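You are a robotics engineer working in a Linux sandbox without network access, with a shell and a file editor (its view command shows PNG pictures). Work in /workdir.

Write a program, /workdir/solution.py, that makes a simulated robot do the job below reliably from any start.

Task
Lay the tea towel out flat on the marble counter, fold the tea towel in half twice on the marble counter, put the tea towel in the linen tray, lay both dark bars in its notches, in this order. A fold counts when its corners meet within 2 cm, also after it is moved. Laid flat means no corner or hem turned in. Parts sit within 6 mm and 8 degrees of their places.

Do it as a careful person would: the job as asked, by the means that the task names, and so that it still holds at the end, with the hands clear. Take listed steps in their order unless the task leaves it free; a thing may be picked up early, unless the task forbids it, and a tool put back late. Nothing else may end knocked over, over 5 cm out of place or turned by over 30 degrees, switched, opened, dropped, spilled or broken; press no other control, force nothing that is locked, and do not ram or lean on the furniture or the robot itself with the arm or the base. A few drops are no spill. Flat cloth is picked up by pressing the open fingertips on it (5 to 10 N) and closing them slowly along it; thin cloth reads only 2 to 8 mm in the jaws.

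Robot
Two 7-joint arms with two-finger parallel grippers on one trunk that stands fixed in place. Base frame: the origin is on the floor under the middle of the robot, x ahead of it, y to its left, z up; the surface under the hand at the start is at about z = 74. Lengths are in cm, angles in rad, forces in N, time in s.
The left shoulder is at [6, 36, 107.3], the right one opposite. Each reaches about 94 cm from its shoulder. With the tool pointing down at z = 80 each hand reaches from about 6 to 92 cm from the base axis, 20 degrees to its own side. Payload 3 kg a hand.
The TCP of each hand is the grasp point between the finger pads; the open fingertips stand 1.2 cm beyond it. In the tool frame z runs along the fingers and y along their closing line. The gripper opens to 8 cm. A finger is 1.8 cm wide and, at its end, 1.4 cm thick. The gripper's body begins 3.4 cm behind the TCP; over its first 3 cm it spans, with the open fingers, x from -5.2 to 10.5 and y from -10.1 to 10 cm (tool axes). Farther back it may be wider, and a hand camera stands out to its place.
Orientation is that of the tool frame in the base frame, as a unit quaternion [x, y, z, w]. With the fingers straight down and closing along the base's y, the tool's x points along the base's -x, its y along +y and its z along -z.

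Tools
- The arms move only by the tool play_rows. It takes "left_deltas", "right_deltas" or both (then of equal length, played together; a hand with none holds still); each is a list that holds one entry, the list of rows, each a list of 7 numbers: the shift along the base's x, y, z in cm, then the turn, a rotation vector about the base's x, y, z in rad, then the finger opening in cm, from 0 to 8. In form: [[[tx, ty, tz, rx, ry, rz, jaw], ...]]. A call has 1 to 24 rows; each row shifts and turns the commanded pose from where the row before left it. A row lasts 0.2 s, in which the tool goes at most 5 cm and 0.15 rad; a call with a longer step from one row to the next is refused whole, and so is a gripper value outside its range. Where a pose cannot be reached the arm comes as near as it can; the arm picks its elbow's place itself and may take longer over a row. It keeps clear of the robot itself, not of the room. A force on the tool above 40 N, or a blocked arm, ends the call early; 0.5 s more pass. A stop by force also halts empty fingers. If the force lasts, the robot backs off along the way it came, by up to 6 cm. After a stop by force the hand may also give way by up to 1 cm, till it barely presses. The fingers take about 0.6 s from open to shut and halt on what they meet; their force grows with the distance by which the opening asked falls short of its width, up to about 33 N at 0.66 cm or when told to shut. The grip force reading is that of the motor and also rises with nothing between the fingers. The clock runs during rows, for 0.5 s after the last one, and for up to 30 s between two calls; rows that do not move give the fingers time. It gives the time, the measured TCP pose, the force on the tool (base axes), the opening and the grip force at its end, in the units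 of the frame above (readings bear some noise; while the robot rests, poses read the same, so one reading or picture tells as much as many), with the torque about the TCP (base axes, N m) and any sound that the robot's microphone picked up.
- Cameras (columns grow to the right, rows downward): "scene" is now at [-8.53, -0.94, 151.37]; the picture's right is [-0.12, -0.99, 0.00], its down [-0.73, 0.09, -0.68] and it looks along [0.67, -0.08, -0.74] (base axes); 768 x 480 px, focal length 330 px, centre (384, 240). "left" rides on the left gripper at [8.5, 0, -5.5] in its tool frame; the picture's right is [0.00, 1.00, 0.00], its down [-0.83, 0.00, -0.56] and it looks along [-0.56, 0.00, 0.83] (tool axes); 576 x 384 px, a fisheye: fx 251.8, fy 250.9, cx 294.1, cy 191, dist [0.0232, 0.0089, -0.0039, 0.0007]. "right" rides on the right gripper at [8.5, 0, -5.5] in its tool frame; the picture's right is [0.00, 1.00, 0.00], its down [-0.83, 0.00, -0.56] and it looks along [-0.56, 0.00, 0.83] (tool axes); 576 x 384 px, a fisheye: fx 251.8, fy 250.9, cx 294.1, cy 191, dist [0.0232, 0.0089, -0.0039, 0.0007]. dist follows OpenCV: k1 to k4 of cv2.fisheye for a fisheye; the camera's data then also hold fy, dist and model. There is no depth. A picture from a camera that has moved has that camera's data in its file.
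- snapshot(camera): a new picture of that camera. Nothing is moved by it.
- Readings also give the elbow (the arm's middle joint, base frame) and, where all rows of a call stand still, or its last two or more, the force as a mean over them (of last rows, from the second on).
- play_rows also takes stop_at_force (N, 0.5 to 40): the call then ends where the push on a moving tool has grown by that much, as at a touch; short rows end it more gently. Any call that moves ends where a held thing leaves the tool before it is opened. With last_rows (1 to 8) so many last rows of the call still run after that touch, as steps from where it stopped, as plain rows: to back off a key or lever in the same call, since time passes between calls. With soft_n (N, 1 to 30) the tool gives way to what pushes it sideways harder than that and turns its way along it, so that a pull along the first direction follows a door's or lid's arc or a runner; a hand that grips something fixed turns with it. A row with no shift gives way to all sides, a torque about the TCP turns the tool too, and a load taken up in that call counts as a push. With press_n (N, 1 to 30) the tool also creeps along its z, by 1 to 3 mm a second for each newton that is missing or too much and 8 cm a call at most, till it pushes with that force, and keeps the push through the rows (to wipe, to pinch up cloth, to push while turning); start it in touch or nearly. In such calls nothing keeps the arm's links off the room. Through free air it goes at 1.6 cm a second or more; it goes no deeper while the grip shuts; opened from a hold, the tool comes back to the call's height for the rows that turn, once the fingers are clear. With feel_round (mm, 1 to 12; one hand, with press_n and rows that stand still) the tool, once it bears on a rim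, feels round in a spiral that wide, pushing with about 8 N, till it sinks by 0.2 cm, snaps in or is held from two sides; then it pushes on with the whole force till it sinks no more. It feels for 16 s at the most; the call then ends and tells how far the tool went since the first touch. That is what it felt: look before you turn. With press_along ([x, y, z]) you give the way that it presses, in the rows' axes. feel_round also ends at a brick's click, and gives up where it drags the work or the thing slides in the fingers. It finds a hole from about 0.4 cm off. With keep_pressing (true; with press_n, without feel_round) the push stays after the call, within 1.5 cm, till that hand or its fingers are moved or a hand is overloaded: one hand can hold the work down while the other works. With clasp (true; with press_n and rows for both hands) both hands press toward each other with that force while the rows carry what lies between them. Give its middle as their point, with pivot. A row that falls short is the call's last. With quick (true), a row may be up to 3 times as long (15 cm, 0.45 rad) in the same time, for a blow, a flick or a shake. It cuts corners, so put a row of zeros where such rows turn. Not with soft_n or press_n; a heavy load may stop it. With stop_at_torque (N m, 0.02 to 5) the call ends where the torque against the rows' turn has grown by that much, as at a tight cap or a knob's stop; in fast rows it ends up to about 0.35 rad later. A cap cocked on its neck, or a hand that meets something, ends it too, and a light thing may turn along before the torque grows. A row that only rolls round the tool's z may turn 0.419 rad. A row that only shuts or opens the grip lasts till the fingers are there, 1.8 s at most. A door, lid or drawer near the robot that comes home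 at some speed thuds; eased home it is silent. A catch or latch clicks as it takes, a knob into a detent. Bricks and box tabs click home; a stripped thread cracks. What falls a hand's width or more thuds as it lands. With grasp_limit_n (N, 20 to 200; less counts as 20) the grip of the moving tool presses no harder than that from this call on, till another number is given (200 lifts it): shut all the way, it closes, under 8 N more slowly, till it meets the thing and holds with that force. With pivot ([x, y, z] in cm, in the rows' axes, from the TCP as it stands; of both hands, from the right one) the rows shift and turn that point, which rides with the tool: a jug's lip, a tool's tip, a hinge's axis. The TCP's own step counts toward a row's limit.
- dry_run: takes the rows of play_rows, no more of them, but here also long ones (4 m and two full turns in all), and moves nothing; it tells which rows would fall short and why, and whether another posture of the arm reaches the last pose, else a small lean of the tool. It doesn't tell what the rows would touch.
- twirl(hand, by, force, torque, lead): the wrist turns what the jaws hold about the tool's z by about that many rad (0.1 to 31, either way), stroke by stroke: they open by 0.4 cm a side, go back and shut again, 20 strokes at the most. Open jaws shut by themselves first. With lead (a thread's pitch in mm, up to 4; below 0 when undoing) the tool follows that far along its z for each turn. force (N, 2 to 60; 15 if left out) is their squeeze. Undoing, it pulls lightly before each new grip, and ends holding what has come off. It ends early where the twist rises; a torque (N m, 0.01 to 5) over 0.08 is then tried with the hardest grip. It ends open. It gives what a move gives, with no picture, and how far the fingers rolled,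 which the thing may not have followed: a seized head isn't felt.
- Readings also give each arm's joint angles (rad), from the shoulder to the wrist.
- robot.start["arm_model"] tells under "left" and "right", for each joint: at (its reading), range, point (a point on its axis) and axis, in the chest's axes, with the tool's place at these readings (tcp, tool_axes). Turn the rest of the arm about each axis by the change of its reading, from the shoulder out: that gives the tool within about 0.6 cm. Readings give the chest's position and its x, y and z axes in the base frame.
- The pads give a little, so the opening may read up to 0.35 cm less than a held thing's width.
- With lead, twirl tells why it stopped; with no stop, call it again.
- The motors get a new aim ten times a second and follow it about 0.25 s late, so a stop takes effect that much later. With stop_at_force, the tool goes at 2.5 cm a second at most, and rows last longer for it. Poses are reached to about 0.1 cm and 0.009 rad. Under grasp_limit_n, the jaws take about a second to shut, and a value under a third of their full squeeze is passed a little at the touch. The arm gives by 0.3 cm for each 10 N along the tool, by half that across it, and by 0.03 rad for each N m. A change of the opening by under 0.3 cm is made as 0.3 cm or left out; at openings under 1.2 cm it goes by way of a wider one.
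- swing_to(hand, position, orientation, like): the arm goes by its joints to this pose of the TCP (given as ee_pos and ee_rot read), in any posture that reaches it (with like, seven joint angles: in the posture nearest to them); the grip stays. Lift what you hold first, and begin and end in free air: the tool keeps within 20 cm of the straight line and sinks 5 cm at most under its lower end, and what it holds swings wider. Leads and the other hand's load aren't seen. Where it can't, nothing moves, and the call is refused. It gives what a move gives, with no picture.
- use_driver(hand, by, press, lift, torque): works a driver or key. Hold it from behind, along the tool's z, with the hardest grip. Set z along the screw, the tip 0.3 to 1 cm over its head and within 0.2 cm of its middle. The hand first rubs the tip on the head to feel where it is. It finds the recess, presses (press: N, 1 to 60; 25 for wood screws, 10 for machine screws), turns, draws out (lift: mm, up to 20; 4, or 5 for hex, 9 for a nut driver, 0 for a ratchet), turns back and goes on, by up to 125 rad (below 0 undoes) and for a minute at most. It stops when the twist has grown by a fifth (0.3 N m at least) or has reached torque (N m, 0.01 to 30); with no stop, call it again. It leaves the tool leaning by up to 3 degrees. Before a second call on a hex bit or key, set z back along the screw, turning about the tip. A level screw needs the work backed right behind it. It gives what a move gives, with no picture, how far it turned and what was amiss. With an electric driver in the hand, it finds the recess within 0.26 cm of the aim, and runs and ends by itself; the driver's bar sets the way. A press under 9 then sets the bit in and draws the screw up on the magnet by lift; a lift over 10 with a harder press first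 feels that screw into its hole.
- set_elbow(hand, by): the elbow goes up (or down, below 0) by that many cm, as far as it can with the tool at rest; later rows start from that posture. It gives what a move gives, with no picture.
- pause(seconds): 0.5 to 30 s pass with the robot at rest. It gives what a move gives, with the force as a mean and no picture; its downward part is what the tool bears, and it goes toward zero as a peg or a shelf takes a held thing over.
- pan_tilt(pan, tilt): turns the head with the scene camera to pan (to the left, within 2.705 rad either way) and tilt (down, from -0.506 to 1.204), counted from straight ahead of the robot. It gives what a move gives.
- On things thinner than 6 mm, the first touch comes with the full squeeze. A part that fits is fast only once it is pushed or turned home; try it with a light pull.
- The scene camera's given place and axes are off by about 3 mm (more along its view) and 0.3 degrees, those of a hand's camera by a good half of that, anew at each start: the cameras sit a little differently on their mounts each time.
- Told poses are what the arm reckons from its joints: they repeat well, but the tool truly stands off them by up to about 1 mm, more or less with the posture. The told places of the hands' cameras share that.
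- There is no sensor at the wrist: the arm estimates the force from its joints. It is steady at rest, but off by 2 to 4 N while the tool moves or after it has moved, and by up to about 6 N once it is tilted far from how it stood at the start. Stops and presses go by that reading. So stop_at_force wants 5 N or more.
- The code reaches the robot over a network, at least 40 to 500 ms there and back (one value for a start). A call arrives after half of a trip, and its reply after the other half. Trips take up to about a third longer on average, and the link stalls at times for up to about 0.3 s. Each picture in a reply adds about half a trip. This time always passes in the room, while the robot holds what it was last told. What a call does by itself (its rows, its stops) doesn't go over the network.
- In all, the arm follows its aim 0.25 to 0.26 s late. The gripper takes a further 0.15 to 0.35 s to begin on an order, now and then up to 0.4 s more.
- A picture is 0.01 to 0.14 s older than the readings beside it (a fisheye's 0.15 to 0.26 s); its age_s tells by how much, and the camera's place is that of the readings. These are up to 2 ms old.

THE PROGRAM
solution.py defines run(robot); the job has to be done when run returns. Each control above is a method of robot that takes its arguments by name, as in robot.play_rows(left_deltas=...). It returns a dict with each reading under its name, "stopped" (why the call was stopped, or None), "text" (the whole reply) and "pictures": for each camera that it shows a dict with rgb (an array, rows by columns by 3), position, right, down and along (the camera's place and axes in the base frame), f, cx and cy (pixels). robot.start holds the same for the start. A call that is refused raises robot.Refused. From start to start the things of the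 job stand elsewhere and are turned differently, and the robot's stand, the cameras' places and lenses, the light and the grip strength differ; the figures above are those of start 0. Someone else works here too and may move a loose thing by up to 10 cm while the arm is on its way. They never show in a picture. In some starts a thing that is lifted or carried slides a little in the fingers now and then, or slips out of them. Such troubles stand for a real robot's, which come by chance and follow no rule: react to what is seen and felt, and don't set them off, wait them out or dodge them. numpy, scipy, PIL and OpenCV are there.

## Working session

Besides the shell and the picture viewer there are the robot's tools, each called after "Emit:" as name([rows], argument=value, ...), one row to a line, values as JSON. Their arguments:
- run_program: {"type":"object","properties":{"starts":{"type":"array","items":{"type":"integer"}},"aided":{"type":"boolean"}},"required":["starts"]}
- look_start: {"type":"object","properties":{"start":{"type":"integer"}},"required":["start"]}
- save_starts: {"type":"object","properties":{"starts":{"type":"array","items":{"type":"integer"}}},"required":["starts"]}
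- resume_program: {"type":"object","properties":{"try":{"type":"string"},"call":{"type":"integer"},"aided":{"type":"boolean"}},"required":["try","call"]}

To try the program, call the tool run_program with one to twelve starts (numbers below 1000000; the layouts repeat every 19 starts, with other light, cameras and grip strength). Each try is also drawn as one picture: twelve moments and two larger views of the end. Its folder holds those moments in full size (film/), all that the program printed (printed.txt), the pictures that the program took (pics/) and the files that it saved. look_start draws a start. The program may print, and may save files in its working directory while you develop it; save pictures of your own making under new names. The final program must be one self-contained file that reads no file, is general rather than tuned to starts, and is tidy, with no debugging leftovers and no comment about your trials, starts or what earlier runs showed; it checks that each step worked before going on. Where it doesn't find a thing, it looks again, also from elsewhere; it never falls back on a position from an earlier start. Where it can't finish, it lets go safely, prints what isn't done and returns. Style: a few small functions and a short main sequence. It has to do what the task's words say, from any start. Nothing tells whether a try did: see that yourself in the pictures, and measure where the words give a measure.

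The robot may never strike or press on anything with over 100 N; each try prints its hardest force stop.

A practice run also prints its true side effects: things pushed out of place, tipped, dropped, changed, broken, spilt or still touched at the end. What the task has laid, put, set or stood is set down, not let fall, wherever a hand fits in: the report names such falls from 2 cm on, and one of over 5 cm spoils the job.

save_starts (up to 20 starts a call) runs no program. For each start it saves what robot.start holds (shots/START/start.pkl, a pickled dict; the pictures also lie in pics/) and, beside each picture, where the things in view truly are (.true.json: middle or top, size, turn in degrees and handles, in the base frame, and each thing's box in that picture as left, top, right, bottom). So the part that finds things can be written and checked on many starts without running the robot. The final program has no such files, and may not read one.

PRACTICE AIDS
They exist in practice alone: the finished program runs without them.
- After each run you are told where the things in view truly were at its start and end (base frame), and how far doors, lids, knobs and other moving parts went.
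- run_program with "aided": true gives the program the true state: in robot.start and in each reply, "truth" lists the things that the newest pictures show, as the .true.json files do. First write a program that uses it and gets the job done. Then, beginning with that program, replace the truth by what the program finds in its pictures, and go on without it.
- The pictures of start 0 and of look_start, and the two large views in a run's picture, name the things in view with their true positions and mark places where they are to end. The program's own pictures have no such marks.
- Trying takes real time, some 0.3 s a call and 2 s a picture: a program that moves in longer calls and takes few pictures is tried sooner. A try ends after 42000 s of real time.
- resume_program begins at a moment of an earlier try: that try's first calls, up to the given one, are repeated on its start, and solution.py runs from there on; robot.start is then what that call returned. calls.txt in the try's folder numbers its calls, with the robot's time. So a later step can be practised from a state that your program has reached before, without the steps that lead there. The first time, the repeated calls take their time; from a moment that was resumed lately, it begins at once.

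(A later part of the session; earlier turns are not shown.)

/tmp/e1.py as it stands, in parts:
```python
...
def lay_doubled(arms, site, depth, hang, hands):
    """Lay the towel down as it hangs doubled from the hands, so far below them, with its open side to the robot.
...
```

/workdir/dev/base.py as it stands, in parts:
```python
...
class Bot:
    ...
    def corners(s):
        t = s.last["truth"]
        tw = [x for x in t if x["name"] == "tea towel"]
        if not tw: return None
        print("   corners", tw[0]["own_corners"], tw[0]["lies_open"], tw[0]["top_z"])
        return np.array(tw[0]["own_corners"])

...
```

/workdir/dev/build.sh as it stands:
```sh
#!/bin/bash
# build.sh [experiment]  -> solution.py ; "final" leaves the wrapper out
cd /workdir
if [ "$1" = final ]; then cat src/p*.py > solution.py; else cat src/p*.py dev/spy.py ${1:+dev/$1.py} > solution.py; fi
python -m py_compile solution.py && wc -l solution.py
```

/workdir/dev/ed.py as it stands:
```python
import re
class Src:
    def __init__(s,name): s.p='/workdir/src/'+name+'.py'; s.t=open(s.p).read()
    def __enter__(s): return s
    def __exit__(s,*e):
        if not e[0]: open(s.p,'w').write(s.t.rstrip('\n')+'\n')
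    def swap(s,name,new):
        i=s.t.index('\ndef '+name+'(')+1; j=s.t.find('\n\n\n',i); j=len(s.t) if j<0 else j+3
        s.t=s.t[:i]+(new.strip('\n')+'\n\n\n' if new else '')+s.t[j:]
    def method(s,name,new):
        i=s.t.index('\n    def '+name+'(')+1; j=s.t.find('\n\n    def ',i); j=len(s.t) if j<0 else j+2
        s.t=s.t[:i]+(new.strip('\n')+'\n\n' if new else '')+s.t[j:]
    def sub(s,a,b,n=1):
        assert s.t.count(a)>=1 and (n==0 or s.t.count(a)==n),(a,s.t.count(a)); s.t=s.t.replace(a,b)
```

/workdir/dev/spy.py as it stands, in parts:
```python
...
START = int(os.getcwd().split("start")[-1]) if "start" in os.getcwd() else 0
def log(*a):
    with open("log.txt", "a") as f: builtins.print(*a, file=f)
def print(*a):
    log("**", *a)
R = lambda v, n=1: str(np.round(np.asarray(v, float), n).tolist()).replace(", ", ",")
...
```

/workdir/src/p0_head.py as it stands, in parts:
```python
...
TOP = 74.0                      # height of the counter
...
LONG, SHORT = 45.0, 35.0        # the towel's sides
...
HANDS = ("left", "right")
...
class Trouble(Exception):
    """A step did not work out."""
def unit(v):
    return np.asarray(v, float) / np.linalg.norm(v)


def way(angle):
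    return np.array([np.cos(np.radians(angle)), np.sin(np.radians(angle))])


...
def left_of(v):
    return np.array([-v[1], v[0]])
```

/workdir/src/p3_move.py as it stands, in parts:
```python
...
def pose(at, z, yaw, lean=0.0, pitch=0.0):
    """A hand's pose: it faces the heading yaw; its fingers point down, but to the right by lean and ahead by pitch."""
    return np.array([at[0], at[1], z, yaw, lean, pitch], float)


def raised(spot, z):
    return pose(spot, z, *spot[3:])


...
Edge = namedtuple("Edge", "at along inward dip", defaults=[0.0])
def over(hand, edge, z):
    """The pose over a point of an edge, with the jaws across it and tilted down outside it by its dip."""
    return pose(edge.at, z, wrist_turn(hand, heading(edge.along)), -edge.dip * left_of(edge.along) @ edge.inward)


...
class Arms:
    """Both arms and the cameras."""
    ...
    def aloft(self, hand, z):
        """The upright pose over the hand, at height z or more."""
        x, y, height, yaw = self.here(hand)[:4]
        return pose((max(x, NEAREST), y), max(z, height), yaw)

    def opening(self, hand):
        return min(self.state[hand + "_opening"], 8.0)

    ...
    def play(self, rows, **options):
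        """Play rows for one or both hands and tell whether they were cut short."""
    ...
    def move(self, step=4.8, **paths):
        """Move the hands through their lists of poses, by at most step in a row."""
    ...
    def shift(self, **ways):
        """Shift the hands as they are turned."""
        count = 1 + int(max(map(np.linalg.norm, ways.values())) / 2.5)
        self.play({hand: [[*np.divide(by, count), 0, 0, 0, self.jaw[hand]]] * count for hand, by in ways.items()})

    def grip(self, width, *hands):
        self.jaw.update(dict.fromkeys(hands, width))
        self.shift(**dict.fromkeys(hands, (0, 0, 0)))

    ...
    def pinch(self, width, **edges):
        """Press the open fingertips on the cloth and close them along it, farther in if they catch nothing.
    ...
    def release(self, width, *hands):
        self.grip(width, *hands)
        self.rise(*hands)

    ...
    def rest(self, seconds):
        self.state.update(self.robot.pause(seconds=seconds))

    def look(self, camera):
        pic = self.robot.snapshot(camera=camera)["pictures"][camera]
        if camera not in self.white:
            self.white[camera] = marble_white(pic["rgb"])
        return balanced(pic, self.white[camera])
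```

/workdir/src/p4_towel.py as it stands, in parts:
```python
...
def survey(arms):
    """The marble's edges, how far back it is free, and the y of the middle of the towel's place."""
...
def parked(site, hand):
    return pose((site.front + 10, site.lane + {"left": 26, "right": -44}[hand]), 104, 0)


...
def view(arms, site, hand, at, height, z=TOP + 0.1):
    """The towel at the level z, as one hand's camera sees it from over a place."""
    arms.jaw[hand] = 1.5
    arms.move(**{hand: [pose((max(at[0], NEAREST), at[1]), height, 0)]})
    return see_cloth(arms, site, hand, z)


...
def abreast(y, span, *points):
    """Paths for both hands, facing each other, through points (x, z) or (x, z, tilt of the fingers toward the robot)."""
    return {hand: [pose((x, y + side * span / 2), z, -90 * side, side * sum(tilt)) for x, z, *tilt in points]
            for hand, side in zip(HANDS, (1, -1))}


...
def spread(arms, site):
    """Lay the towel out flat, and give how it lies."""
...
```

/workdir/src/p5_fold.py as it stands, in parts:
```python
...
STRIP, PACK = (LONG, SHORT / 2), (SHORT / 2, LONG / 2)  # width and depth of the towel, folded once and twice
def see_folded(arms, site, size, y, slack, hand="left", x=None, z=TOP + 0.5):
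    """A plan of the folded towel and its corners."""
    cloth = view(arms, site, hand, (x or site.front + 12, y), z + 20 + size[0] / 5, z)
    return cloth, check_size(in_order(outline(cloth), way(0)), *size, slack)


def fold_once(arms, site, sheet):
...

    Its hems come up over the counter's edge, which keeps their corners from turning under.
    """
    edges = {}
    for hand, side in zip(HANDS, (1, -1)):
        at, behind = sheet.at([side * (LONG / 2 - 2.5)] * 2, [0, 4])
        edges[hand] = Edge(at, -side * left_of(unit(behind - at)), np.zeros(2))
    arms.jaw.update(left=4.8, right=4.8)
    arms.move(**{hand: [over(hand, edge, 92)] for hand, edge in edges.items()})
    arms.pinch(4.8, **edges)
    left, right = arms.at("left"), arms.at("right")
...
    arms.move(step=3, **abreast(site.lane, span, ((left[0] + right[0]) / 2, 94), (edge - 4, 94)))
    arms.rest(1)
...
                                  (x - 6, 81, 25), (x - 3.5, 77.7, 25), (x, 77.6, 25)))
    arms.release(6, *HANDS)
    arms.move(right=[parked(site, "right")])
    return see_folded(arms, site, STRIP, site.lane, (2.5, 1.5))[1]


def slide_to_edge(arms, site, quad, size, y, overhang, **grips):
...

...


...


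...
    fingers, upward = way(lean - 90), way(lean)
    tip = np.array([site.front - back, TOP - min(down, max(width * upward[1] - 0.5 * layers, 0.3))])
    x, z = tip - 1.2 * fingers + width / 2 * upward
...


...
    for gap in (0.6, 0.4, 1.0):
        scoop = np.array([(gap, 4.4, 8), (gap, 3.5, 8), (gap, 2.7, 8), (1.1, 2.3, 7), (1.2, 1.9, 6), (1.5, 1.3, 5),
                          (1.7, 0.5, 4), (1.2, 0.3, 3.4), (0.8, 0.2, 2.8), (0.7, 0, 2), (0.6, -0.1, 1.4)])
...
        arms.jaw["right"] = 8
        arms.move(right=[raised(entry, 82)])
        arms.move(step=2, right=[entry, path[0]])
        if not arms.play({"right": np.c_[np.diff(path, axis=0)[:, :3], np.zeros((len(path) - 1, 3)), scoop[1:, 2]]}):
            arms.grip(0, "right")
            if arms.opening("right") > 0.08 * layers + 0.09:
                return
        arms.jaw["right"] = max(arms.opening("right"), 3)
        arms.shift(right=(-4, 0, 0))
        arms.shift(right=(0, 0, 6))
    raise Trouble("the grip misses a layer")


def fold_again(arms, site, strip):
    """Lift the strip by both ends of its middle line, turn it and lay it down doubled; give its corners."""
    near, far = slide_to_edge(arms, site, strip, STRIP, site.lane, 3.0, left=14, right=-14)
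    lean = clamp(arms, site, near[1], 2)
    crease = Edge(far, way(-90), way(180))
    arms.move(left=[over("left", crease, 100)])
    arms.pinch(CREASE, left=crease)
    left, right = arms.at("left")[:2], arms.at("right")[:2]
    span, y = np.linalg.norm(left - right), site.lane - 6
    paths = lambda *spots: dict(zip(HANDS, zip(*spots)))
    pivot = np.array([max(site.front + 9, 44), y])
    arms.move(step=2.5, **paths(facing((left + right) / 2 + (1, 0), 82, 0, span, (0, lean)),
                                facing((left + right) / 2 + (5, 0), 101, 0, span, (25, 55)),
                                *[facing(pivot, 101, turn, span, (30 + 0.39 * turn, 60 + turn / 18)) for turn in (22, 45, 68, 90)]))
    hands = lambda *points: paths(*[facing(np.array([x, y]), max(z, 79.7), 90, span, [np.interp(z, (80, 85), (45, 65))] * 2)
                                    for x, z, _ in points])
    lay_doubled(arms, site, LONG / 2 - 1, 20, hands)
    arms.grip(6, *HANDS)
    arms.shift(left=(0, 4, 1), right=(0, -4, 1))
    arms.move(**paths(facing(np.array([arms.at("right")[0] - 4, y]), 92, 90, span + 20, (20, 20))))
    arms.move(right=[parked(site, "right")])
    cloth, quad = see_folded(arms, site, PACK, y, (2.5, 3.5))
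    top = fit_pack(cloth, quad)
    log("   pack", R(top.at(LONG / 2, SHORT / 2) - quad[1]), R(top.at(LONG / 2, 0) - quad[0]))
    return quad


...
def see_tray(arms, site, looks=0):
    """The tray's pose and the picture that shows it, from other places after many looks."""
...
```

```bash
cd /workdir; cp -r src old/src_059; cat > /tmp/e.py <<'E'
import sys; sys.path.insert(0,'dev')
from ed import Src
with Src('p5_fold') as s:
    s.swap('lay_doubled','')
    s.swap('facing','')
    s.swap('fold_once','''
def fold_once(arms, site, sheet):
    """Lift the towel by the middles of its short hems and lay it down doubled, open side near; give its corners.

    Its hems come up over the counter's edge, which keeps their corners from turning under.
    """
    edges = {}
    for hand, side in zip(HANDS, (1, -1)):
        at, behind = sheet.at([side * (LONG / 2 - 2.5)] * 2, [0, 4])
        edges[hand] = Edge(at, -side * left_of(unit(behind - at)), np.zeros(2))
    arms.jaw.update(left=4.8, right=4.8)
    arms.move(**{hand: [over(hand, edge, 92)] for hand, edge in edges.items()})
    arms.pinch(4.8, **edges)
    left, right = arms.at("left"), arms.at("right")
    span, edge, x = np.linalg.norm(left - right), site.front, site.front + SHORT / 2 + 3
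    arms.move(step=3, **abreast(site.lane, span, ((left[0] + right[0]) / 2, 94), (edge - 4, 94)))
    arms.rest(1)
    arms.move(step=2.5, **abreast(site.lane, span, (edge - 4, 89.5), (edge + 3, 89.5), (edge + 10, 87, 10),
                                  (x - 6, 81, 25), (x - 3.5, 77.7, 25), (x, 77.6, 25)))
    arms.release(6, *HANDS)
    arms.move(right=[parked(site, "right")])
    return see_folded(arms, site, STRIP, site.lane, (2.5, 1.5))[1]
''')
    s.swap('scoop_pose','''
def pointing(at, z, lean, roll):
    """A pose with the fingers tipped ahead by lean, and the camera on their left (roll 0), under them or on their right (180)."""
    x, y, yaw = Rotation.from_euler("zy", [roll - 90, -lean], degrees=True).as_euler("xyz", degrees=True)
    return pose(at, z, yaw, -x, -y)


def flattest(x):
    """How far the trunk lets the fingers tip ahead with their ends at x."""
    return np.clip(3.5 * (x - 18), 25, 65)


def scoop_pose(site, y, roll, layers, back, down, width):
    """The pose with the lower fingertip so far back and down from the counter's edge, and the upper one over the cloth."""
    lean = flattest(site.front - max(back, 1.7))
    fingers, upward = way(lean - 90), way(lean)
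    tip = np.array([site.front - back, TOP - min(down, max(width * upward[1] - 0.5 * layers, 0.3))])
    x, z = tip - 1.2 * fingers + width / 2 * upward
    return pointing((x, y), z, lean, roll)
''')
    s.swap('clamp','''
def clamp(arms, site, y, roll, layers):
    """Scoop the overhanging side up with the right hand's lower finger and grip it by its faces."""
    entry = scoop_pose(site, y, roll, layers, 4.5, 4.4, 8)
    arms.move(left=[parked(site, "left")], right=[pointing((site.front + 8, y), 94, 0, roll)])
    for gap in (0.6, 0.4, 1.0):
        scoop = np.array([(gap, 4.4, 8), (gap, 3.5, 8), (gap, 2.7, 8), (1.1, 2.3, 7), (1.2, 1.9, 6), (1.5, 1.3, 5),
                          (1.7, 0.5, 4), (1.2, 0.3, 3.4), (0.8, 0.2, 2.8), (0.7, 0, 2), (0.6, -0.1, 1.4)])
        path = [scoop_pose(site, y, roll, layers, *row) for row in scoop]
        arms.jaw["right"] = 8
        arms.move(right=[raised(entry, 82)])
        arms.move(step=2, right=[entry, path[0]])
        if not arms.play({"right": np.c_[np.diff(path, axis=0)[:, :3], np.zeros((len(path) - 1, 3)), scoop[1:, 2]]}):
            arms.grip(0, "right")
            if arms.opening("right") > 0.08 * layers + 0.09:
                return
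        arms.jaw["right"] = max(arms.opening("right"), 3)
        arms.shift(right=(-4, 0, 0))
        arms.shift(right=(0, 0, 6))
    raise Trouble("the grip misses a layer")
''')
E
python /tmp/e.py
cat > dev/h1.py <<'E'
def J(arms, tag):
    s = arms.state
    log("J", tag, *[f"{h[0]} {R(arms.at(h))} {R(s[h + '_joint angles'], 2)} e{R(s[h + '_elbow'], 0)}" for h in HANDS])
def tr(arms, tag, **k):
    try: arms.move(**k)
    except Trouble as t: log("** ", tag, t)
    J(arms, tag)
def trial(robot):
    arms = Arms(robot)
    site = survey(arms)
    F, y0, yl = site.front, site.lane - 19.5, max(site.left - 34.5, 14)
    entry, fin = scoop_pose(site, y0, 0, 2, 4.5, 4.4, 8), scoop_pose(site, y0, 0, 2, 0.6, -0.1, 1.4)
    arms.jaw["right"] = 8
    tr(arms, "park", right=[parked(site, "right")])
    tr(arms, "over", left=[parked(site, "left")], right=[pointing((F + 8, y0), 94, 0, 0)])
    tr(arms, "pre", right=[raised(entry, 82)])
    tr(arms, "entry", right=[entry])
    arms.jaw.update(right=1.4, left=1.4)
    tr(arms, "fin", right=[fin])
    lean = flattest(F - 1.7)
    tr(arms, "left", left=[pose((F + 13, y0 + 25), 100, -180), pose((F + 13, y0), 95, -180), pose((F + 13, y0), 78, -180)])
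    for y, z, roll in ((y0, 82, 30), (y0 - 3, 88, 50), (yl - 36, 88, 60), (yl - 30, 92, 80), (yl - 22, 93, 100), (yl - 15, 91, 120), (yl - 11, 88, 135), (yl - 6, 81.5, 160), (yl - 3, 77, 180)):
        tr(arms, f"y{y:.0f}", step=3, right=[pointing((fin[0], y), z, lean, roll)], left=[pose((F + 13, y), max(z, 84 if y > y0 + 5 else 0), -180)])
    arms.look("scene")
    arms.shift(right=(-4, 0, 0))
    tr(arms, "up", left=[pose((F + 13, yl), 100, -180), parked(site, "left")])
    tr(arms, "rise", right=[pointing((F - 3, yl - 3), 84, flattest(F - 4.5), 180), arms.aloft("right", 92), parked(site, "right")])
    see_tray(arms, site)
    y = yl - 11
    entry = scoop_pose(site, y, 180, 4, 4.5, 4.4, 8)
    tr(arms, "over", right=[pointing((F + 8, y), 94, 0, 180)])
    tr(arms, "pre", right=[raised(entry, 82)])
    tr(arms, "entry", right=[entry])
E
dev/build.sh h1
```

```text
1368 solution.py
```

Emit:
run_program(starts=[7,1,2,6,14,15,10], aided=true)

```text
start 7: the program ran to its end; ended at 62 s after 35 calls; force stops 0; side effects: none; picture: runs/060_start7/film.png
truly, at the start (base frame, cm): tea towel middle [57.1, 19.9, 76.0], its own corners [[41.4, 24.2, 74.1], [53.5, 14.0, 74.1], [69.8, 21.6, 74.1], [62.9, 31.0, 74.1]], 24% lying open; marble counter top [60.0, -14.0, 74.0], turned 90.0 degrees; linen tray top [58.5, -52.0, 74.8], turned -90.0 degrees; dark bar middle [34.4, -50.7, 74.8], turned -100.0 degrees; dark bar middle [40.2, -51.5, 74.8], turned -90.0 degrees; linen tray middle [58.5, -52.0, 76.3], turned -90.0 degrees
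truly, at the end (base frame, cm): tea towel middle [57.1, 19.9, 76.0], its own corners [[41.4, 24.2, 74.1], [53.5, 14.0, 74.1], [69.8, 21.6, 74.1], [62.9, 31.0, 74.1]], 24% lying open; marble counter top [60.0, -14.0, 74.0], turned 90.0 degrees; linen tray top [58.5, -52.0, 74.8], turned -90.0 degrees; dark bar middle [34.4, -50.7, 74.8], turned -100.0 degrees; dark bar middle [40.2, -51.5, 74.8], turned -90.0 degrees; wing nut middle [40.0, 42.5, 75.2], turned -120.0 degrees; thick washer middle [51.5, 43.5, 74.4], turned -90.0 degrees; wing nut middle [44.5, 49.5, 75.2], turned -70.0 degrees; pusher block middle [59.0, 42.5, 75.8], turned -90.0 degrees; thick washer middle [52.5, 50.0, 74.4], turned -90.0 degrees; blue mailer left front ear middle [45.0, -7.3, 40.1], turned to -0.0 degrees (shut 90.0, open 0.0); follower disc middle [63.0, 50.0, 75.8], turned -90.0 degrees; press bar middle [38.5, 65.0, 74.9], turned -88.0 degrees; blue mailer front wall middle [47.1, -17.4, 40.1], turned to 0.0 degrees (shut 90.0, open 0.0)
truly, parts that move: blue mailer left front ear turns from 90 (shut) to 0 (open) degrees: -0 at the start, -0 to -0 on the way, -0 at the end; blue mailer front wall turns from 90 (shut) to 0 (open) degrees: 0 at the start, 0 to 0 on the way, 0 at the end

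start 1: the program ran to its end; ended at 76 s after 35 calls; force stops 0; side effects: none; picture: runs/060_start1/film.png
truly, at the start (base frame, cm): tea towel middle [62.6, 39.8, 76.1], its own corners [[47.0, 38.2, 74.1], [60.8, 33.1, 74.1], [70.7, 47.9, 74.1], [62.8, 39.2, 79.0]], 21% lying open; marble counter top [64.9, 1.0, 74.0], turned 90.0 degrees; linen tray top [63.5, -37.0, 74.8], turned -90.0 degrees; dark bar middle [41.1, -30.4, 74.8], turned -88.0 degrees; dark bar middle [45.8, -35.5, 74.8], turned -91.0 degrees; linen tray middle [63.5, -37.0, 76.3], turned -90.0 degrees; mailer leaflet middle [78.6, 12.8, 88.7], turned -93.0 degrees; pusher block middle [64.0, 57.5, 75.8], turned -90.0 degrees; thick washer middle [56.5, 58.5, 74.4], turned -90.0 degrees; hopper lid middle [70.5, -58.3, 74.7], turned -90.0 degrees; wing nut middle [45.0, 57.5, 75.2], turned -120.0 degrees
truly, at the end (base frame, cm): tea towel middle [62.6, 39.8, 76.1], its own corners [[47.0, 38.2, 74.1], [60.8, 33.1, 74.1], [70.7, 47.9, 74.1], [62.8, 39.2, 79.0]], 21% lying open; marble counter top [64.9, 1.0, 74.0], turned 90.0 degrees; linen tray top [63.5, -37.0, 74.8], turned -90.0 degrees; dark bar middle [41.1, -30.4, 74.8], turned -88.0 degrees; dark bar middle [45.8, -35.5, 74.8], turned -91.0 degrees; wing nut middle [45.0, 57.5, 75.2], turned -120.0 degrees; thick washer middle [56.5, 58.5, 74.4], turned -90.0 degrees; wing nut middle [49.5, 64.5, 75.2], turned -70.0 degrees; pusher block middle [64.0, 57.5, 75.8], turned -90.0 degrees; linen tray middle [63.5, -37.0, 76.3], turned -90.0 degrees; thick washer middle [57.5, 65.0, 74.4], turned -90.0 degrees; follower disc middle [68.0, 65.0, 75.8], turned -90.0 degrees
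truly, parts that move: blue mailer left front ear turns from 90 (shut) to 0 (open) degrees: -0 at the start, -0 to -0 on the way, -0 at the end; blue mailer front wall turns from 90 (shut) to 0 (open) degrees: 0 at the start, 0 to 0 on the way, 0 at the end; blue mailer left outer wall turns from 90 (shut) to 0 (open) degrees: -0 at the start, -0 to -0 on the way, -0 at the end; blue mailer left inner wall turns from 90 (shut) to 0 (open) degrees: -0 at the start, -0 to -0 on the way, -0 at the end

start 2: the program ran to its end; ended at 107 s after 42 calls; force stops 0; side effects: none; picture: runs/060_start2/film.png
truly, at the start (base frame, cm): tea towel middle [63.0, 27.7, 75.9], its own corners [[47.2, 24.6, 74.1], [60.1, 20.1, 74.1], [71.7, 35.6, 74.1], [67.3, 35.6, 74.7]], 21% lying open; marble counter top [69.9, -4.0, 74.0], turned 90.0 degrees; linen tray top [68.5, -42.0, 74.8], turned -90.0 degrees; dark bar middle [45.6, -32.2, 74.8], turned -95.0 degrees; dark bar middle [50.4, -37.3, 74.8], turned -91.0 degrees; linen tray middle [68.5, -42.0, 76.3], turned -90.0 degrees; wing nut middle [50.0, 52.5, 75.2], turned -120.0 degrees
truly, at the end (base frame, cm): tea towel middle [63.0, 27.7, 75.9], its own corners [[47.2, 24.6, 74.1], [60.1, 20.1, 74.1], [71.7, 35.6, 74.1], [67.3, 35.6, 74.7]], 21% lying open; marble counter top [69.9, -4.0, 74.0], turned 90.0 degrees; linen tray top [68.5, -42.0, 74.8], turned -90.0 degrees; dark bar middle [45.6, -32.2, 74.8], turned -95.0 degrees; dark bar middle [50.4, -37.3, 74.8], turned -91.0 degrees; wing nut middle [50.0, 52.5, 75.2], turned -120.0 degrees; thick washer middle [61.5, 53.5, 74.4], turned -90.0 degrees; wing nut middle [54.5, 59.5, 75.2], turned -70.0 degrees; pusher block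 middle [69.0, 52.5, 75.8], turned -90.0 degrees; thick washer middle [62.5, 60.0, 74.4], turned -90.0 degrees; blue mailer left front ear middle [58.2, 0.9, 40.1], turned to -0.0 degrees (shut 90.0, open 0.0); blue mailer front wall middle [55.2, -8.9, 40.1], turned to 0.0 degrees (shut 90.0, open 0.0); follower disc middle [73.0, 60.0, 75.8], turned -90.0 degrees; blue mailer right front ear middle [52.4, -18.7, 40.1], turned to -0.0 degrees (shut 90.0, open 0.0); blue mailer left outer wall middle [66.5, -0.1, 40.1], turned to -0.0 degrees (shut 90.0, open 0.0)
truly, parts that move: blue mailer front wall turns from 90 (shut) to 0 (open) degrees: 0 at the start, 0 to 0 on the way, 0 at the end; blue mailer left front ear turns from 90 (shut) to 0 (open) degrees: -0 at the start, -0 to -0 on the way, -0 at the end; blue mailer right front ear turns from 90 (shut) to 0 (open) degrees: -0 at the start, -0 to -0 on the way, -0 at the end; blue mailer right outer wall turns from 90 (shut) to 0 (open) degrees: -0 at the start, -0 to -0 on the way, -0 at the end; blue mailer right inner wall turns from 90 (shut) to 0 (open) degrees: -0 at the start, -0 to -0 on the way, -0 at the end; blue mailer left outer wall turns from 90 (shut) to 0 (open) degrees: -0 at the start, -0 to -0 on the way, -0 at the end

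start 6: the program ran to its end; ended at 125 s after 47 calls; force stops 0; side effects: none; picture: runs/060_start6/film.png
truly, at the start (base frame, cm): tea towel middle [59.9, 17.5, 75.9], its own corners [[44.7, 15.0, 74.1], [59.5, 10.9, 74.2], [68.0, 27.4, 74.1], [58.7, 15.3, 80.3]], 20% lying open; marble counter top [70.0, -14.0, 74.0], turned 90.0 degrees; linen tray top [68.5, -52.0, 74.8], turned -90.0 degrees; dark bar middle [44.4, -49.2, 74.8], turned -87.0 degrees; dark bar middle [49.7, -51.8, 74.8], turned -95.0 degrees; linen tray middle [68.5, -52.0, 76.3], turned -90.0 degrees; mailer leaflet middle [86.4, -7.9, 88.7], turned -98.0 degrees
truly, at the end (base frame, cm): tea towel middle [59.9, 17.5, 75.9], its own corners [[44.7, 15.0, 74.1], [59.5, 10.9, 74.2], [68.0, 27.4, 74.1], [58.7, 15.3, 80.3]], 20% lying open; marble counter top [70.0, -14.0, 74.0], turned 90.0 degrees; linen tray top [68.5, -52.0, 74.8], turned -90.0 degrees; dark bar middle [44.4, -49.2, 74.8], turned -87.0 degrees; dark bar middle [49.7, -51.8, 74.8], turned -95.0 degrees; wing nut middle [50.0, 42.5, 75.2], turned -120.0 degrees; thick washer middle [61.5, 43.5, 74.4], turned -90.0 degrees; wing nut middle [54.5, 49.5, 75.2], turned -70.0 degrees; pusher block middle [69.0, 42.5, 75.8], turned -90.0 degrees; thick washer middle [62.5, 50.0, 74.4], turned -90.0 degrees; follower disc middle [73.0, 50.0, 75.8], turned -90.0 degrees; press bar middle [48.5, 65.0, 74.9], turned -88.0 degrees; blue mailer left inner wall middle [63.0, -4.1, 40.1], turned to -0.0 degrees (shut 90.0, open 0.0)
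truly, parts that move: blue mailer left front ear turns from 90 (shut) to 0 (open) degrees: -0 at the start, -0 to -0 on the way, -0 at the end; blue mailer left inner wall turns from 90 (shut) to 0 (open) degrees: -0 at the start, -0 to -0 on the way, -0 at the end

start 14: the program ran to its end; ended at 68 s after 32 calls; force stops 0; side effects: none; picture: runs/060_start14/film.png
truly, at the start (base frame, cm): tea towel middle [61.7, 40.0, 75.9], its own corners [[45.5, 37.3, 74.1], [60.0, 33.6, 74.1], [71.1, 49.2, 74.1], [65.2, 47.1, 75.0]], 23% lying open; marble counter top [74.9, 6.0, 74.0], turned 90.0 degrees; linen tray top [73.5, -32.0, 74.8], turned -90.0 degrees; dark bar middle [50.5, -26.4, 74.8], turned -93.0 degrees; dark bar middle [54.5, -30.7, 74.8], turned -90.0 degrees; linen tray middle [73.5, -32.0, 76.3], turned -90.0 degrees; mailer leaflet middle [89.5, 16.8, 88.7], turned -84.0 degrees
truly, at the end (base frame, cm): tea towel middle [61.7, 40.0, 75.9], its own corners [[45.5, 37.3, 74.1], [60.0, 33.6, 74.1], [71.1, 49.2, 74.1], [65.2, 47.1, 75.0]], 23% lying open; marble counter top [74.9, 6.0, 74.0], turned 90.0 degrees; linen tray top [73.5, -32.0, 74.8], turned -90.0 degrees; dark bar middle [50.5, -26.4, 74.8], turned -93.0 degrees; dark bar middle [54.5, -30.7, 74.8], turned -90.0 degrees; wing nut middle [55.0, 62.5, 75.2], turned -120.0 degrees; thick washer middle [66.5, 63.5, 74.4], turned -90.0 degrees; wing nut middle [59.5, 69.5, 75.2], turned -70.0 degrees; pusher block middle [74.0, 62.5, 75.8], turned -90.0 degrees; linen tray middle [73.5, -32.0, 76.3], turned -90.0 degrees; thick washer middle [67.5, 70.0, 74.4], turned -90.0 degrees; follower disc middle [78.0, 70.0, 75.8], turned -90.0 degrees
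truly, parts that move: blue mailer left front ear turns from 90 (shut) to 0 (open) degrees: -0 at the start, -0 to -0 on the way, -0 at the end; blue mailer front wall turns from 90 (shut) to 0 (open) degrees: 0 at the start, 0 to 0 on the way, 0 at the end; blue mailer left wall top turns from 90 (shut) to 0 (open) degrees: -0 at the start, -0 to -0 on the way, -0 at the end; blue mailer left outer wall turns from 90 (shut) to 0 (open) degrees: -0 at the start, -0 to -0 on the way, -0 at the end; blue mailer left inner wall turns from 90 (shut) to 0 (open) degrees: -0 at the start, -0 to -0 on the way, -0 at the end

start 15: the program ran to its end; ended at 71 s after 35 calls; force stops 0; side effects: none; picture: runs/060_start15/film.png
truly, at the start (base frame, cm): tea towel middle [73.4, 42.6, 76.2], its own corners [[57.6, 40.1, 74.1], [70.2, 35.9, 74.1], [83.6, 50.1, 74.1], [77.6, 47.2, 78.1]], 21% lying open; marble counter top [79.9, 6.0, 74.0], turned 90.0 degrees; linen tray top [78.5, -32.0, 74.8], turned -90.0 degrees; dark bar middle [55.4, -19.7, 74.8], turned -96.0 degrees; dark bar middle [61.2, -32.0, 74.8], turned -91.0 degrees; linen tray middle [78.5, -32.0, 76.3], turned -90.0 degrees; grounds drawer middle [61.4, -57.8, 76.3], turned -90.0 degrees; wing nut middle [60.0, 62.5, 75.2], turned -120.0 degrees
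truly, at the end (base frame, cm): tea towel middle [73.4, 42.6, 76.2], its own corners [[57.6, 40.1, 74.1], [70.2, 35.9, 74.1], [83.6, 50.1, 74.1], [77.6, 47.2, 78.1]], 21% lying open; marble counter top [79.9, 6.0, 74.0], turned 90.0 degrees; linen tray top [78.5, -32.0, 74.8], turned -90.0 degrees; dark bar middle [55.4, -19.7, 74.8], turned -96.0 degrees; dark bar middle [61.2, -32.0, 74.8], turned -91.0 degrees; wing nut middle [60.0, 62.5, 75.2], turned -120.0 degrees; thick washer middle [71.5, 63.5, 74.4], turned -90.0 degrees; wing nut middle [64.5, 69.5, 75.2], turned -70.0 degrees; pusher block middle [79.0, 62.5, 75.8], turned -90.0 degrees; blue mailer left front ear middle [62.7, 14.8, 40.1], turned to -0.0 degrees (shut 90.0, open 0.0); blue mailer front wall middle [65.5, 4.9, 40.1], turned to 0.0 degrees (shut 90.0, open 0.0); thick washer middle [72.5, 70.0, 74.4], turned -90.0 degrees; blue mailer left outer wall middle [70.2, 18.4, 40.1], turned to -0.0 degrees (shut 90.0, open 0.0); blue mailer left wall top middle [69.2, 21.8, 40.1], turned to -0.0 degrees (shut 90.0, open 0.0); blue mailer left inner wall middle [68.3, 25.2, 40.1], turned to -0.0 degrees (shut 90.0, open 0.0); blue mailer right front ear middle [68.5, -4.9, 40.1], turned to -0.0 degrees (shut 90.0, open 0.0)
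truly, parts that move: blue mailer front wall turns from 90 (shut) to 0 (open) degrees: 0 at the start, 0 to 0 on the way, 0 at the end; blue mailer left front ear turns from 90 (shut) to 0 (open) degrees: -0 at the start, -0 to -0 on the way, -0 at the end; blue mailer right front ear turns from 90 (shut) to 0 (open) degrees: -0 at the start, -0 to -0 on the way, -0 at the end; blue mailer left outer wall turns from 90 (shut) to 0 (open) degrees: -0 at the start, -0 to -0 on the way, -0 at the end; blue mailer right outer wall turns from 90 (shut) to 0 (open) degrees: -0 at the start, -0 to -0 on the way, -0 at the end; blue mailer left inner wall turns from 90 (shut) to 0 (open) degrees: -0 at the start, -0 to -0 on the way, -0 at the end; blue mailer left wall top turns from 90 (shut) to 0 (open) degrees: -0 at the start, -0 to -0 on the way, -0 at the end

start 10: the program ran to its end; ended at 67 s after 36 calls; force stops 0; side effects: none; picture: runs/060_start10/film.png
truly, at the start (base frame, cm): tea towel middle [63.5, 40.9, 75.9], its own corners [[47.8, 39.8, 74.1], [59.5, 34.5, 74.1], [73.6, 47.8, 74.1], [64.0, 48.0, 74.3]], 23% lying open; marble counter top [74.9, 1.0, 74.0], turned 90.0 degrees; linen tray top [73.5, -37.0, 74.8], turned -90.0 degrees; dark bar middle [47.9, -31.1, 74.8], turned -93.0 degrees; dark bar middle [55.3, -25.4, 74.8], turned 82.0 degrees; linen tray middle [73.5, -37.0, 76.3], turned -90.0 degrees; mailer leaflet middle [92.6, 14.0, 88.7], turned -85.0 degrees
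truly, at the end (base frame, cm): tea towel middle [63.5, 40.9, 75.9], its own corners [[47.8, 39.8, 74.1], [59.5, 34.5, 74.1], [73.6, 47.8, 74.1], [64.0, 48.0, 74.3]], 23% lying open; marble counter top [74.9, 1.0, 74.0], turned 90.0 degrees; linen tray top [73.5, -37.0, 74.8], turned -90.0 degrees; dark bar middle [47.9, -31.1, 74.8], turned -93.0 degrees; dark bar middle [55.3, -25.4, 74.8], turned 82.0 degrees; wing nut middle [55.0, 57.5, 75.2], turned -120.0 degrees; thick washer middle [66.5, 58.5, 74.4], turned -90.0 degrees; wing nut middle [59.5, 64.5, 75.2], turned -70.0 degrees; pusher block middle [74.0, 57.5, 75.8], turned -90.0 degrees; thick washer middle [67.5, 65.0, 74.4], turned -90.0 degrees; blue mailer front wall middle [64.5, 0.6, 40.1], turned to 0.0 degrees (shut 90.0, open 0.0); blue mailer right front ear middle [60.8, -9.0, 40.1], turned to -0.0 degrees (shut 90.0, open 0.0); follower disc middle [78.0, 65.0, 75.8], turned -90.0 degrees; blue mailer left front ear middle [68.4, 10.1, 40.1], turned to -0.0 degrees (shut 90.0, open 0.0)
truly, parts that move: blue mailer front wall turns from 90 (shut) to 0 (open) degrees: 0 at the start, 0 to 0 on the way, 0 at the end; blue mailer right front ear turns from 90 (shut) to 0 (open) degrees: -0 at the start, -0 to -0 on the way, -0 at the end; blue mailer right outer wall turns from 90 (shut) to 0 (open) degrees: -0 at the start, -0 to -0 on the way, -0 at the end; blue mailer right inner wall turns from 90 (shut) to 0 (open) degrees: -0 at the start, -0 to -0 on the way, -0 at the end; blue mailer left front ear turns from 90 (shut) to 0 (open) degrees: -0 at the start, -0 to -0 on the way, -0 at the end
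```

```bash
cd /workdir; cat > dev/jq.py <<'E'
import sys,re,glob
for d in sorted(glob.glob(f'runs/{int(sys.argv[1]):03d}_start*')):
    if len(sys.argv)>2 and d.split('start')[1] not in sys.argv[2:]: continue
    print(d[5:]); t=0
    for l in open(d+'/log.txt'):
        if l[0].isdigit():
            t=l.split()[1]
            if 'SHORT' in l: print('    !',re.sub(r'out of reach, approached as far as the arm can|\(1 is at the shoulder\)','',l.split('SHORT')[1].strip())[:150])
            if 'STOP' in l: print('    STOP',l.split('STOP')[1][:60].strip())
        if l.startswith('J '): print(' ',t,l.split()[1],l.split(' r ')[1].strip())
E
python dev/jq.py 60 7 1 2 14
```

```text
060_start1
  [10] park [45.4,-26.2,103.9] [0.16,-0.39,0.09,2.57,0.04,0.97,0.21] e[1.0,-36.0,140.0]
  [15] over [43.5,-1.8,94.1] [-0.95,-0.91,1.59,2.27,1.05,1.15,1.61] e[-2.0,-11.0,127.0]
  [18] pre [32.9,-1.8,82.0] [-0.69,-1.0,2.24,2.59,1.35,-0.06,2.0] e[-13.0,-12.0,120.0]
  [19] entry [33.0,-1.6,73.6] [-1.14,-1.0,2.64,2.45,1.24,-0.39,2.07] e[-3.0,-7.0,118.0]
    ! right hand : row 1 (row 1: the arm would meet the robot's body; short by 1.1 cm and 0.087 rad)
  [20] fin [32.9,-1.6,73.6] [-1.14,-1.0,2.64,2.46,1.24,-0.39,2.07] e[-3.0,-7.0,119.0]
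  [28] left [32.9,-1.7,73.6] [-1.14,-0.99,2.64,2.46,1.24,-0.39,2.07] e[-3.0,-7.0,119.0]
  [31] y-2 [34.4,-1.7,82.0] [-0.83,-1.06,2.37,2.43,1.76,-0.29,1.09] e[-10.0,-10.0,118.0]
  [34] y-5 [34.2,-4.8,87.9] [-0.93,-0.7,2.35,2.5,1.9,-0.44,0.26] e[-4.0,-13.0,128.0]
  [57] y-19 [34.3,-17.1,88.0] [-1.33,-0.37,2.4,2.51,2.43,-0.5,-0.92] e[7.0,-18.0,134.0]
    ! right hand : row 1 (row 1: the arm would meet the other arm; short by 1.2 cm and 0.07 rad)
  [58] y-13 [34.3,-17.1,88.0] [-1.33,-0.38,2.4,2.51,2.43,-0.5,-0.92] e[7.0,-18.0,134.0]
  [60] y-5 [34.3,-4.8,92.9] [-0.82,-0.65,2.08,2.34,2.5,-0.46,-1.45] e[-4.0,-15.0,130.0]
  [62] y2 [34.2,2.3,91.0] [-0.83,-0.87,2.17,2.21,2.41,-0.43,-1.42] e[-7.0,-11.0,124.0]
  [63] y6 [34.4,6.2,88.0] [-0.98,-0.93,2.32,2.04,2.37,-0.5,-1.63] e[-5.0,-9.0,122.0]
    ! right hand : row 2 (row 2: joint 5, 6 at its end ; short by 0.8 cm and 0.052 rad)
  [64] y11 [34.4,7.7,86.0] [-1.0,-1.1,2.21,1.82,2.85,-0.58,-2.26] e[-5.0,-7.0,117.0]
    ! right hand : row 1 (row 1: joint 5, 6 at its end ; short by 1.7 cm and 0.122 rad)
  [65] y14 [34.4,7.6,85.7] [-1.01,-1.1,2.22,1.82,2.84,-0.57,-2.26] e[-5.0,-7.0,117.0]
    ! right hand : row 2 (row 2: joint 5, 6 at its end ; short by 2.1 cm and 0.017 rad)
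  [73] up [32.5,7.5,85.7] [-0.96,-1.09,2.22,1.85,2.84,-0.58,-2.23] e[-6.0,-7.0,117.0]
    ! right hand : row 1 (row 1: joint 5, 6 at its end ; short by 1.1 cm and 0.122 rad)
  [74] rise [32.6,7.6,85.6] [-0.97,-1.09,2.23,1.85,2.83,-0.58,-2.24] e[-6.0,-7.0,118.0]
    ! right hand : row 7 (row 7: joint 5, 6 at its end ; short by 1.2 cm and 0.035 rad)
060_start14
  [12] park [55.2,-23.0,104.0] [0.14,-0.08,0.11,2.25,0.01,0.97,0.25] e[11.0,-34.0,140.0]
  [16] over [53.3,1.5,94.0] [1.18,0.37,-0.55,1.99,0.26,0.85,2.07] e[17.0,-21.0,134.0]
  [19] pre [41.4,1.4,82.1] [2.22,1.32,-0.84,2.21,1.83,-0.3,1.57] e[-8.0,-7.0,110.0]
    ! right hand : row 2 (row 2: the arm would meet the robot's body; short by 2.1 cm and 0.0 rad)
  [22] entry [41.3,1.6,75.8] [2.22,1.56,-0.91,1.92,2.7,-0.26,0.8] e[-8.0,-7.0,103.0]
  [24] fin [43.9,1.5,75.3] [2.15,1.59,-0.92,1.88,2.68,-0.24,0.81] e[-6.0,-6.0,102.0]
  [33] left [43.9,1.5,75.3] [2.15,1.59,-0.92,1.88,2.67,-0.24,0.81] e[-6.0,-6.0,102.0]
  [36] y2 [43.8,1.6,82.0] [2.21,1.43,-0.94,2.08,2.24,-0.2,0.62] e[-8.0,-6.0,107.0]
  [38] y-2 [43.9,-1.5,88.1] [2.33,1.37,-1.05,2.31,2.06,-0.08,0.43] e[-11.0,-8.0,110.0]
    ! right hand : row 14 (row 14: the arm would meet the robot's body; short by 0.6 cm and 0.017 rad)
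  [43] y-14 [43.9,-9.6,88.0] [2.38,1.44,-1.13,2.4,2.78,0.01,-0.3] e[-12.0,-9.0,108.0]
  [45] y-8 [43.9,-8.0,92.0] [2.44,1.37,-1.18,2.47,2.37,0.06,-0.46] e[-13.0,-10.0,110.0]
  [47] y0 [43.8,-0.0,92.9] [2.26,1.11,-1.06,2.29,1.96,-0.26,-0.56] e[-8.0,-8.0,118.0]
  [49] y7 [43.9,7.1,91.1] [2.06,1.08,-0.92,1.95,2.21,-0.45,-1.26] e[-2.0,-6.0,118.0]
  [51] y11 [43.9,11.0,88.0] [2.0,1.23,-0.94,1.69,2.54,-0.49,-1.81] e[-1.0,-5.0,113.0]
    ! right hand : row 1 (row 1: joint 6 at its end ; short by 0.3 cm and 0.035 rad)
  [52] y16 [43.9,11.6,87.1] [1.96,1.3,-0.99,1.55,2.8,-0.58,-2.13] e[0.0,-4.0,111.0]
    ! right hand : row 1 (row 1: joint 5, 6 at its end ; short by 1.4 cm and 0.122 rad)
  [54] y19 [43.9,11.6,87.0] [1.97,1.32,-1.01,1.55,2.84,-0.57,-2.17] e[0.0,-4.0,111.0]
    ! right hand : row 2 (row 2: joint 5, 6 at its end ; short by 1.1 cm and 0.017 rad)
  [62] up [40.9,11.4,86.9] [2.04,1.29,-1.0,1.61,2.82,-0.58,-2.13] e[-2.0,-5.0,112.0]
    ! right hand : row 1 (row 1: joint 5, 6 at its end ; short by 1.2 cm and 0.14 rad)
  [65] rise [44.2,3.5,89.6] [2.02,1.22,-1.05,1.78,2.85,-0.57,-2.14] e[-1.0,-5.0,114.0]
    ! right hand : row 6 (row 6: joint 5, 6 at its end ; short by 2.9 cm and 0.105 rad)
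060_start2
  [10] park [50.6,-31.4,103.9] [0.05,-0.26,0.05,2.44,0.02,0.96,0.09] e[6.0,-36.0,140.0]
  [14] over [48.5,-7.0,94.0] [-1.13,-0.76,1.65,2.26,0.91,1.04,1.55] e[4.0,-12.0,130.0]
    ! right hand : row 8 (row 8: joint 6, 7 at its end ; short by 2.1 cm and 0.14 rad)
  [17] pre [38.2,-6.9,83.6] [-1.15,-0.82,2.48,2.69,1.07,-0.57,2.08] e[-1.0,-9.0,124.0]
    ! right hand : row 1 (row 1: joint 6, 7 at its end ; short by 2.3 cm and 0.035 rad)
  [18] entry [38.0,-6.7,82.6] [-1.13,-0.87,2.49,2.66,1.11,-0.56,2.08] e[-2.0,-8.0,123.0]
    ! right hand : row 1 (row 1: joint 6, 7 at its end ; short by 3.2 cm and 0.07 rad)
  [20] fin [38.0,-6.6,82.0] [-1.15,-0.9,2.52,2.64,1.13,-0.58,2.08] e[-1.0,-8.0,122.0]
  [29] left [38.0,-6.6,82.0] [-1.15,-0.9,2.52,2.64,1.13,-0.58,2.08] e[-1.0,-8.0,122.0]
  [31] y-7 [39.1,-7.0,82.0] [-0.97,-1.14,2.41,2.64,1.09,-0.52,1.8] e[-7.0,-7.0,115.0]
  [34] y-10 [39.2,-10.0,87.9] [-0.7,-0.87,1.95,2.79,0.85,-0.01,1.08] e[-9.0,-13.0,126.0]
  [51] y-22 [39.1,-17.2,87.9] [-0.7,-0.74,1.81,2.9,0.8,0.08,0.97] e[-6.0,-15.0,129.0]
  [73] y-16 [39.1,-16.2,90.8] [-0.55,-0.87,1.62,2.86,0.59,0.34,0.76] e[-10.0,-16.0,127.0]
  [76] y-8 [39.1,-8.0,93.0] [-0.52,-0.9,1.7,2.84,0.43,0.04,0.56] e[-12.0,-16.0,126.0]
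  [77] y-1 [39.1,-1.0,91.0] [-0.59,-1.2,1.92,2.72,0.44,-0.14,0.7] e[-15.0,-13.0,116.0]
  [80] y3 [39.2,3.0,88.0] [-0.64,-1.25,1.85,2.6,-0.24,-0.06,1.07] e[-14.0,-11.0,115.0]
  [82] y8 [39.0,8.1,81.4] [-0.76,-1.32,1.97,2.38,-0.39,0.03,0.87] e[-12.0,-9.0,112.0]
  [83] y11 [39.1,11.0,77.0] [-0.85,-1.35,2.05,2.21,-0.52,0.12,0.67] e[-9.0,-7.0,110.0]
  [92] up [35.2,11.0,77.0] [-0.79,-1.27,2.07,2.24,-0.64,0.2,0.79] e[-11.0,-9.0,113.0]
  [96] rise [50.5,-31.6,104.0] [-2.07,0.45,2.22,2.43,-0.41,1.03,0.43] e[7.0,-47.0,138.0]
  [102] over [48.4,2.9,94.0] [-1.54,-0.39,2.25,2.09,0.4,0.84,-1.1] e[12.0,-19.0,135.0]
  [106] pre [36.7,3.0,82.0] [-0.66,-1.28,1.92,2.53,-0.64,-0.04,0.74] e[-14.0,-11.0,114.0]
  [107] entry [36.7,3.0,73.7] [-0.76,-1.41,2.06,2.38,-0.79,-0.02,1.04] e[-12.0,-9.0,109.0]
060_start7
  [9] park [40.8,-35.9,104.0] [-0.07,-0.59,0.07,2.72,0.05,1.02,-0.04] e[-5.0,-35.0,138.0]
  [12] over [38.7,-11.5,94.0] [-0.18,-0.28,0.86,2.66,0.34,0.7,1.97] e[4.0,-29.0,139.0]
  [14] pre [29.3,-11.6,82.0] [-0.63,-0.55,1.95,2.89,0.81,0.18,2.07] e[-5.0,-19.0,133.0]
  [16] entry [29.1,-11.5,74.1] [-0.42,-1.32,2.24,2.7,2.13,0.57,1.52] e[-21.0,-17.0,110.0]
  [18] fin [29.9,-11.5,75.5] [-0.36,-1.38,2.3,2.69,2.17,0.42,1.58] e[-22.0,-19.0,108.0]
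  [26] left [29.9,-11.5,75.5] [-0.37,-1.38,2.3,2.69,2.17,0.42,1.58] e[-22.0,-19.0,108.0]
  [30] y-12 [30.0,-11.5,82.0] [-0.34,-1.2,1.96,2.8,1.49,0.65,1.2] e[-20.0,-19.0,116.0]
  [32] y-14 [29.9,-14.5,88.0] [-0.33,-1.11,1.6,2.82,0.99,0.93,0.83] e[-18.0,-19.0,121.0]
    ! right hand : row 2 (row 2: the arm would meet the other arm; short by 0.4 cm and 0.017 rad)
  [33] y-22 [29.9,-17.9,88.0] [-0.42,-1.08,1.56,2.81,0.88,1.04,0.74] e[-16.0,-17.0,122.0]
    ! right hand : row 5 (row 5: the arm would meet the other arm; short by 0.6 cm and 0.07 rad)
  [34] y-16 [29.9,-16.5,90.8] [-0.34,-1.06,1.47,2.8,0.75,1.04,0.49] e[-17.0,-19.0,123.0]
  [36] y-8 [30.0,-8.0,93.1] [-0.17,-1.03,1.48,2.8,0.83,0.74,0.24] e[-19.0,-23.0,124.0]
  [37] y-1 [29.9,-1.0,91.0] [-0.26,-0.94,1.74,2.75,0.95,0.31,0.12] e[-17.0,-21.0,125.0]
  [38] y3 [30.0,3.0,88.0] [-0.42,-0.94,1.88,2.63,0.9,0.25,-0.04] e[-16.0,-18.0,124.0]
  [40] y8 [30.0,8.0,81.4] [-0.7,-0.92,2.12,2.47,0.56,0.15,-0.13] e[-11.0,-13.0,123.0]
  [42] y11 [30.0,11.0,77.0] [-0.83,-1.0,2.23,2.35,0.41,0.13,-0.31] e[-9.0,-10.0,120.0]
    ! right hand : row 2 (row 2: the arm would meet the robot's body; short by 1.9 cm and 0.0 rad)
  [49] up [27.8,11.0,77.0] [-0.77,-1.0,2.23,2.37,0.42,0.14,-0.28] e[-10.0,-11.0,120.0]
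  [54] rise [40.8,-35.9,104.0] [-2.24,0.88,2.3,2.68,-0.66,1.22,0.55] e[-2.0,-56.0,132.0]
  [59] over [38.9,3.0,94.0] [-0.46,0.34,1.34,2.33,-0.48,0.79,-0.36] e[21.0,-34.0,136.0]
  [61] pre [29.2,3.0,82.0] [0.23,0.37,0.83,2.51,-1.52,0.69,0.8] e[21.0,-26.0,135.0]
  [62] entry [29.1,3.0,75.1] [0.33,0.61,0.71,2.42,-1.74,0.77,0.96] e[26.0,-23.0,130.0]
```

```bash
cd /workdir; rm -rf src; cp -r old/src_059 src; cat > dev/h2.py <<'E'
TRIES, ROUNDS = 1, 7
V = [[(70,10,17),(110,12,15),(140,15.5,12),(160,18,8),(172,19.3,5),(180,20,3.8)],
     [(70,13,14),(110,16,11),(140,18,7),(160,19.3,5),(180,20,3.8)],
     [(70,10,17),(120,10,17),(150,14,13.5),(168,17.5,9),(180,20,3.8)],
     [(70,10,17),(110,13,14.5),(140,17,9.5),(160,19.3,5.5),(184,20,3.8),(180,20,3.8)]]
def first(arms, site, sheet):
    edges = {}
    for hand, side in zip(HANDS, (1, -1)):
        at, behind = sheet.at([side * (LONG / 2 - 2.5)] * 2, [0, 4])
        edges[hand] = Edge(at, -side * left_of(unit(behind - at)), np.zeros(2))
    arms.jaw.update(left=4.8, right=4.8)
    arms.move(**{hand: [over(hand, edge, 92)] for hand, edge in edges.items()})
    arms.pinch(4.8, **edges)
    left, right = arms.at("left"), arms.at("right")
    hands = lambda *points: abreast(site.lane, np.linalg.norm(left - right), *points)
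    arms.move(step=3, **hands(((left[0] + right[0]) / 2, 94, 0)))
    lay_doubled(arms, site, SHORT / 2, SHORT / 2, hands)
    left, right = arms.at("left")[:2], arms.at("right")[:2]
    arms.release(6, "right")
    return left, right
def trial(robot):
    arms = Arms(robot)
    site = survey(arms)
    try:
        left, right = first(arms, site, spread(arms, site))
        O, r = (left + right) / 2, np.linalg.norm(left - right) / 2
        arms.move(right=[parked(site, "right")])
        arms.look("scene"); log("Q strip", R(left), R(right))
        at = lambda a, rad, h: pose(O + rad * r / 20 * way(90 + a), TOP + h, a - 90, np.interp(a, (0, 30, 100, 170), (10, 0, 0, -25)))
        arms.move(step=2.5, left=[at(0, 17, 10), at(30, 12, 15.5)])
        for k in range(4):
            v = (START + k) % 4
            if k: arms.move(step=2.5, left=[at(175, 16, 11), at(140, 9, 17.5), at(70, 8, 18), at(40, 11, 16)])
            arms.move(step=2.5, left=[at(*p) for p in V[v]])
            arms.look("left"); arms.look("scene"); log("Q v%d" % v)
        arms.release(6, "left")
        view(arms, site, "left", (site.front + 12, site.lane - 11), 99, TOP + 0.5); log("Q end")
    except Trouble as trouble: print("Not done:", trouble)
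E
cat > dev/qq.py <<'E'
import sys,re,glob,numpy as np
f=lambda v:'('+','.join(f'{x:+.1f}' for x in v)+')'
for run in sys.argv[1:]:
  for d in sorted(glob.glob(f'runs/{int(run):03d}_start*')):
    print(d[5:]); T=None; ref=None
    for l in open(d+'/log.txt'):
        if l[0].isdigit(): n=l.split()[0]; o=re.findall(r' L\S+ F\S+ o(\S+)',l) or o if 'o' in dir() else ''
        if l.startswith('      T'): T=np.array(eval(l.split()[1]))
        if l.startswith('**'): print('    ',l.strip()[:100])
        if l.startswith('Q strip'):
            i=np.argsort(T[:,1]); lo,up=sorted(i[:2],key=lambda k:T[k,2]),sorted(i[2:],key=lambda k:-T[k,2]); ref=np.r_[T[lo,:2].mean(0),74]; order=list(i[:2])+list(i[2:])
            print('   ',n,'strip',f(T[i[0]]-T[i[1]]),f(T[i[2]]-T[i[3]]),'len %.1f'%(T[i[2:],1].mean()-ref[1]),o)
        elif l.startswith('Q ') and ref is not None:
            D=T[:,None]-T
            print('   ',n,l.split()[1],f"{np.linalg.norm(D[...,:2],axis=2).max():.1f}/{np.linalg.norm(D,axis=2).max():.1f}",'low',*[f(T[k]-ref) for k in order[:2]],'up',*[f(T[k]-ref) for k in order[2:]],o)
E
dev/build.sh h2
```

```text
1379 solution.py
```

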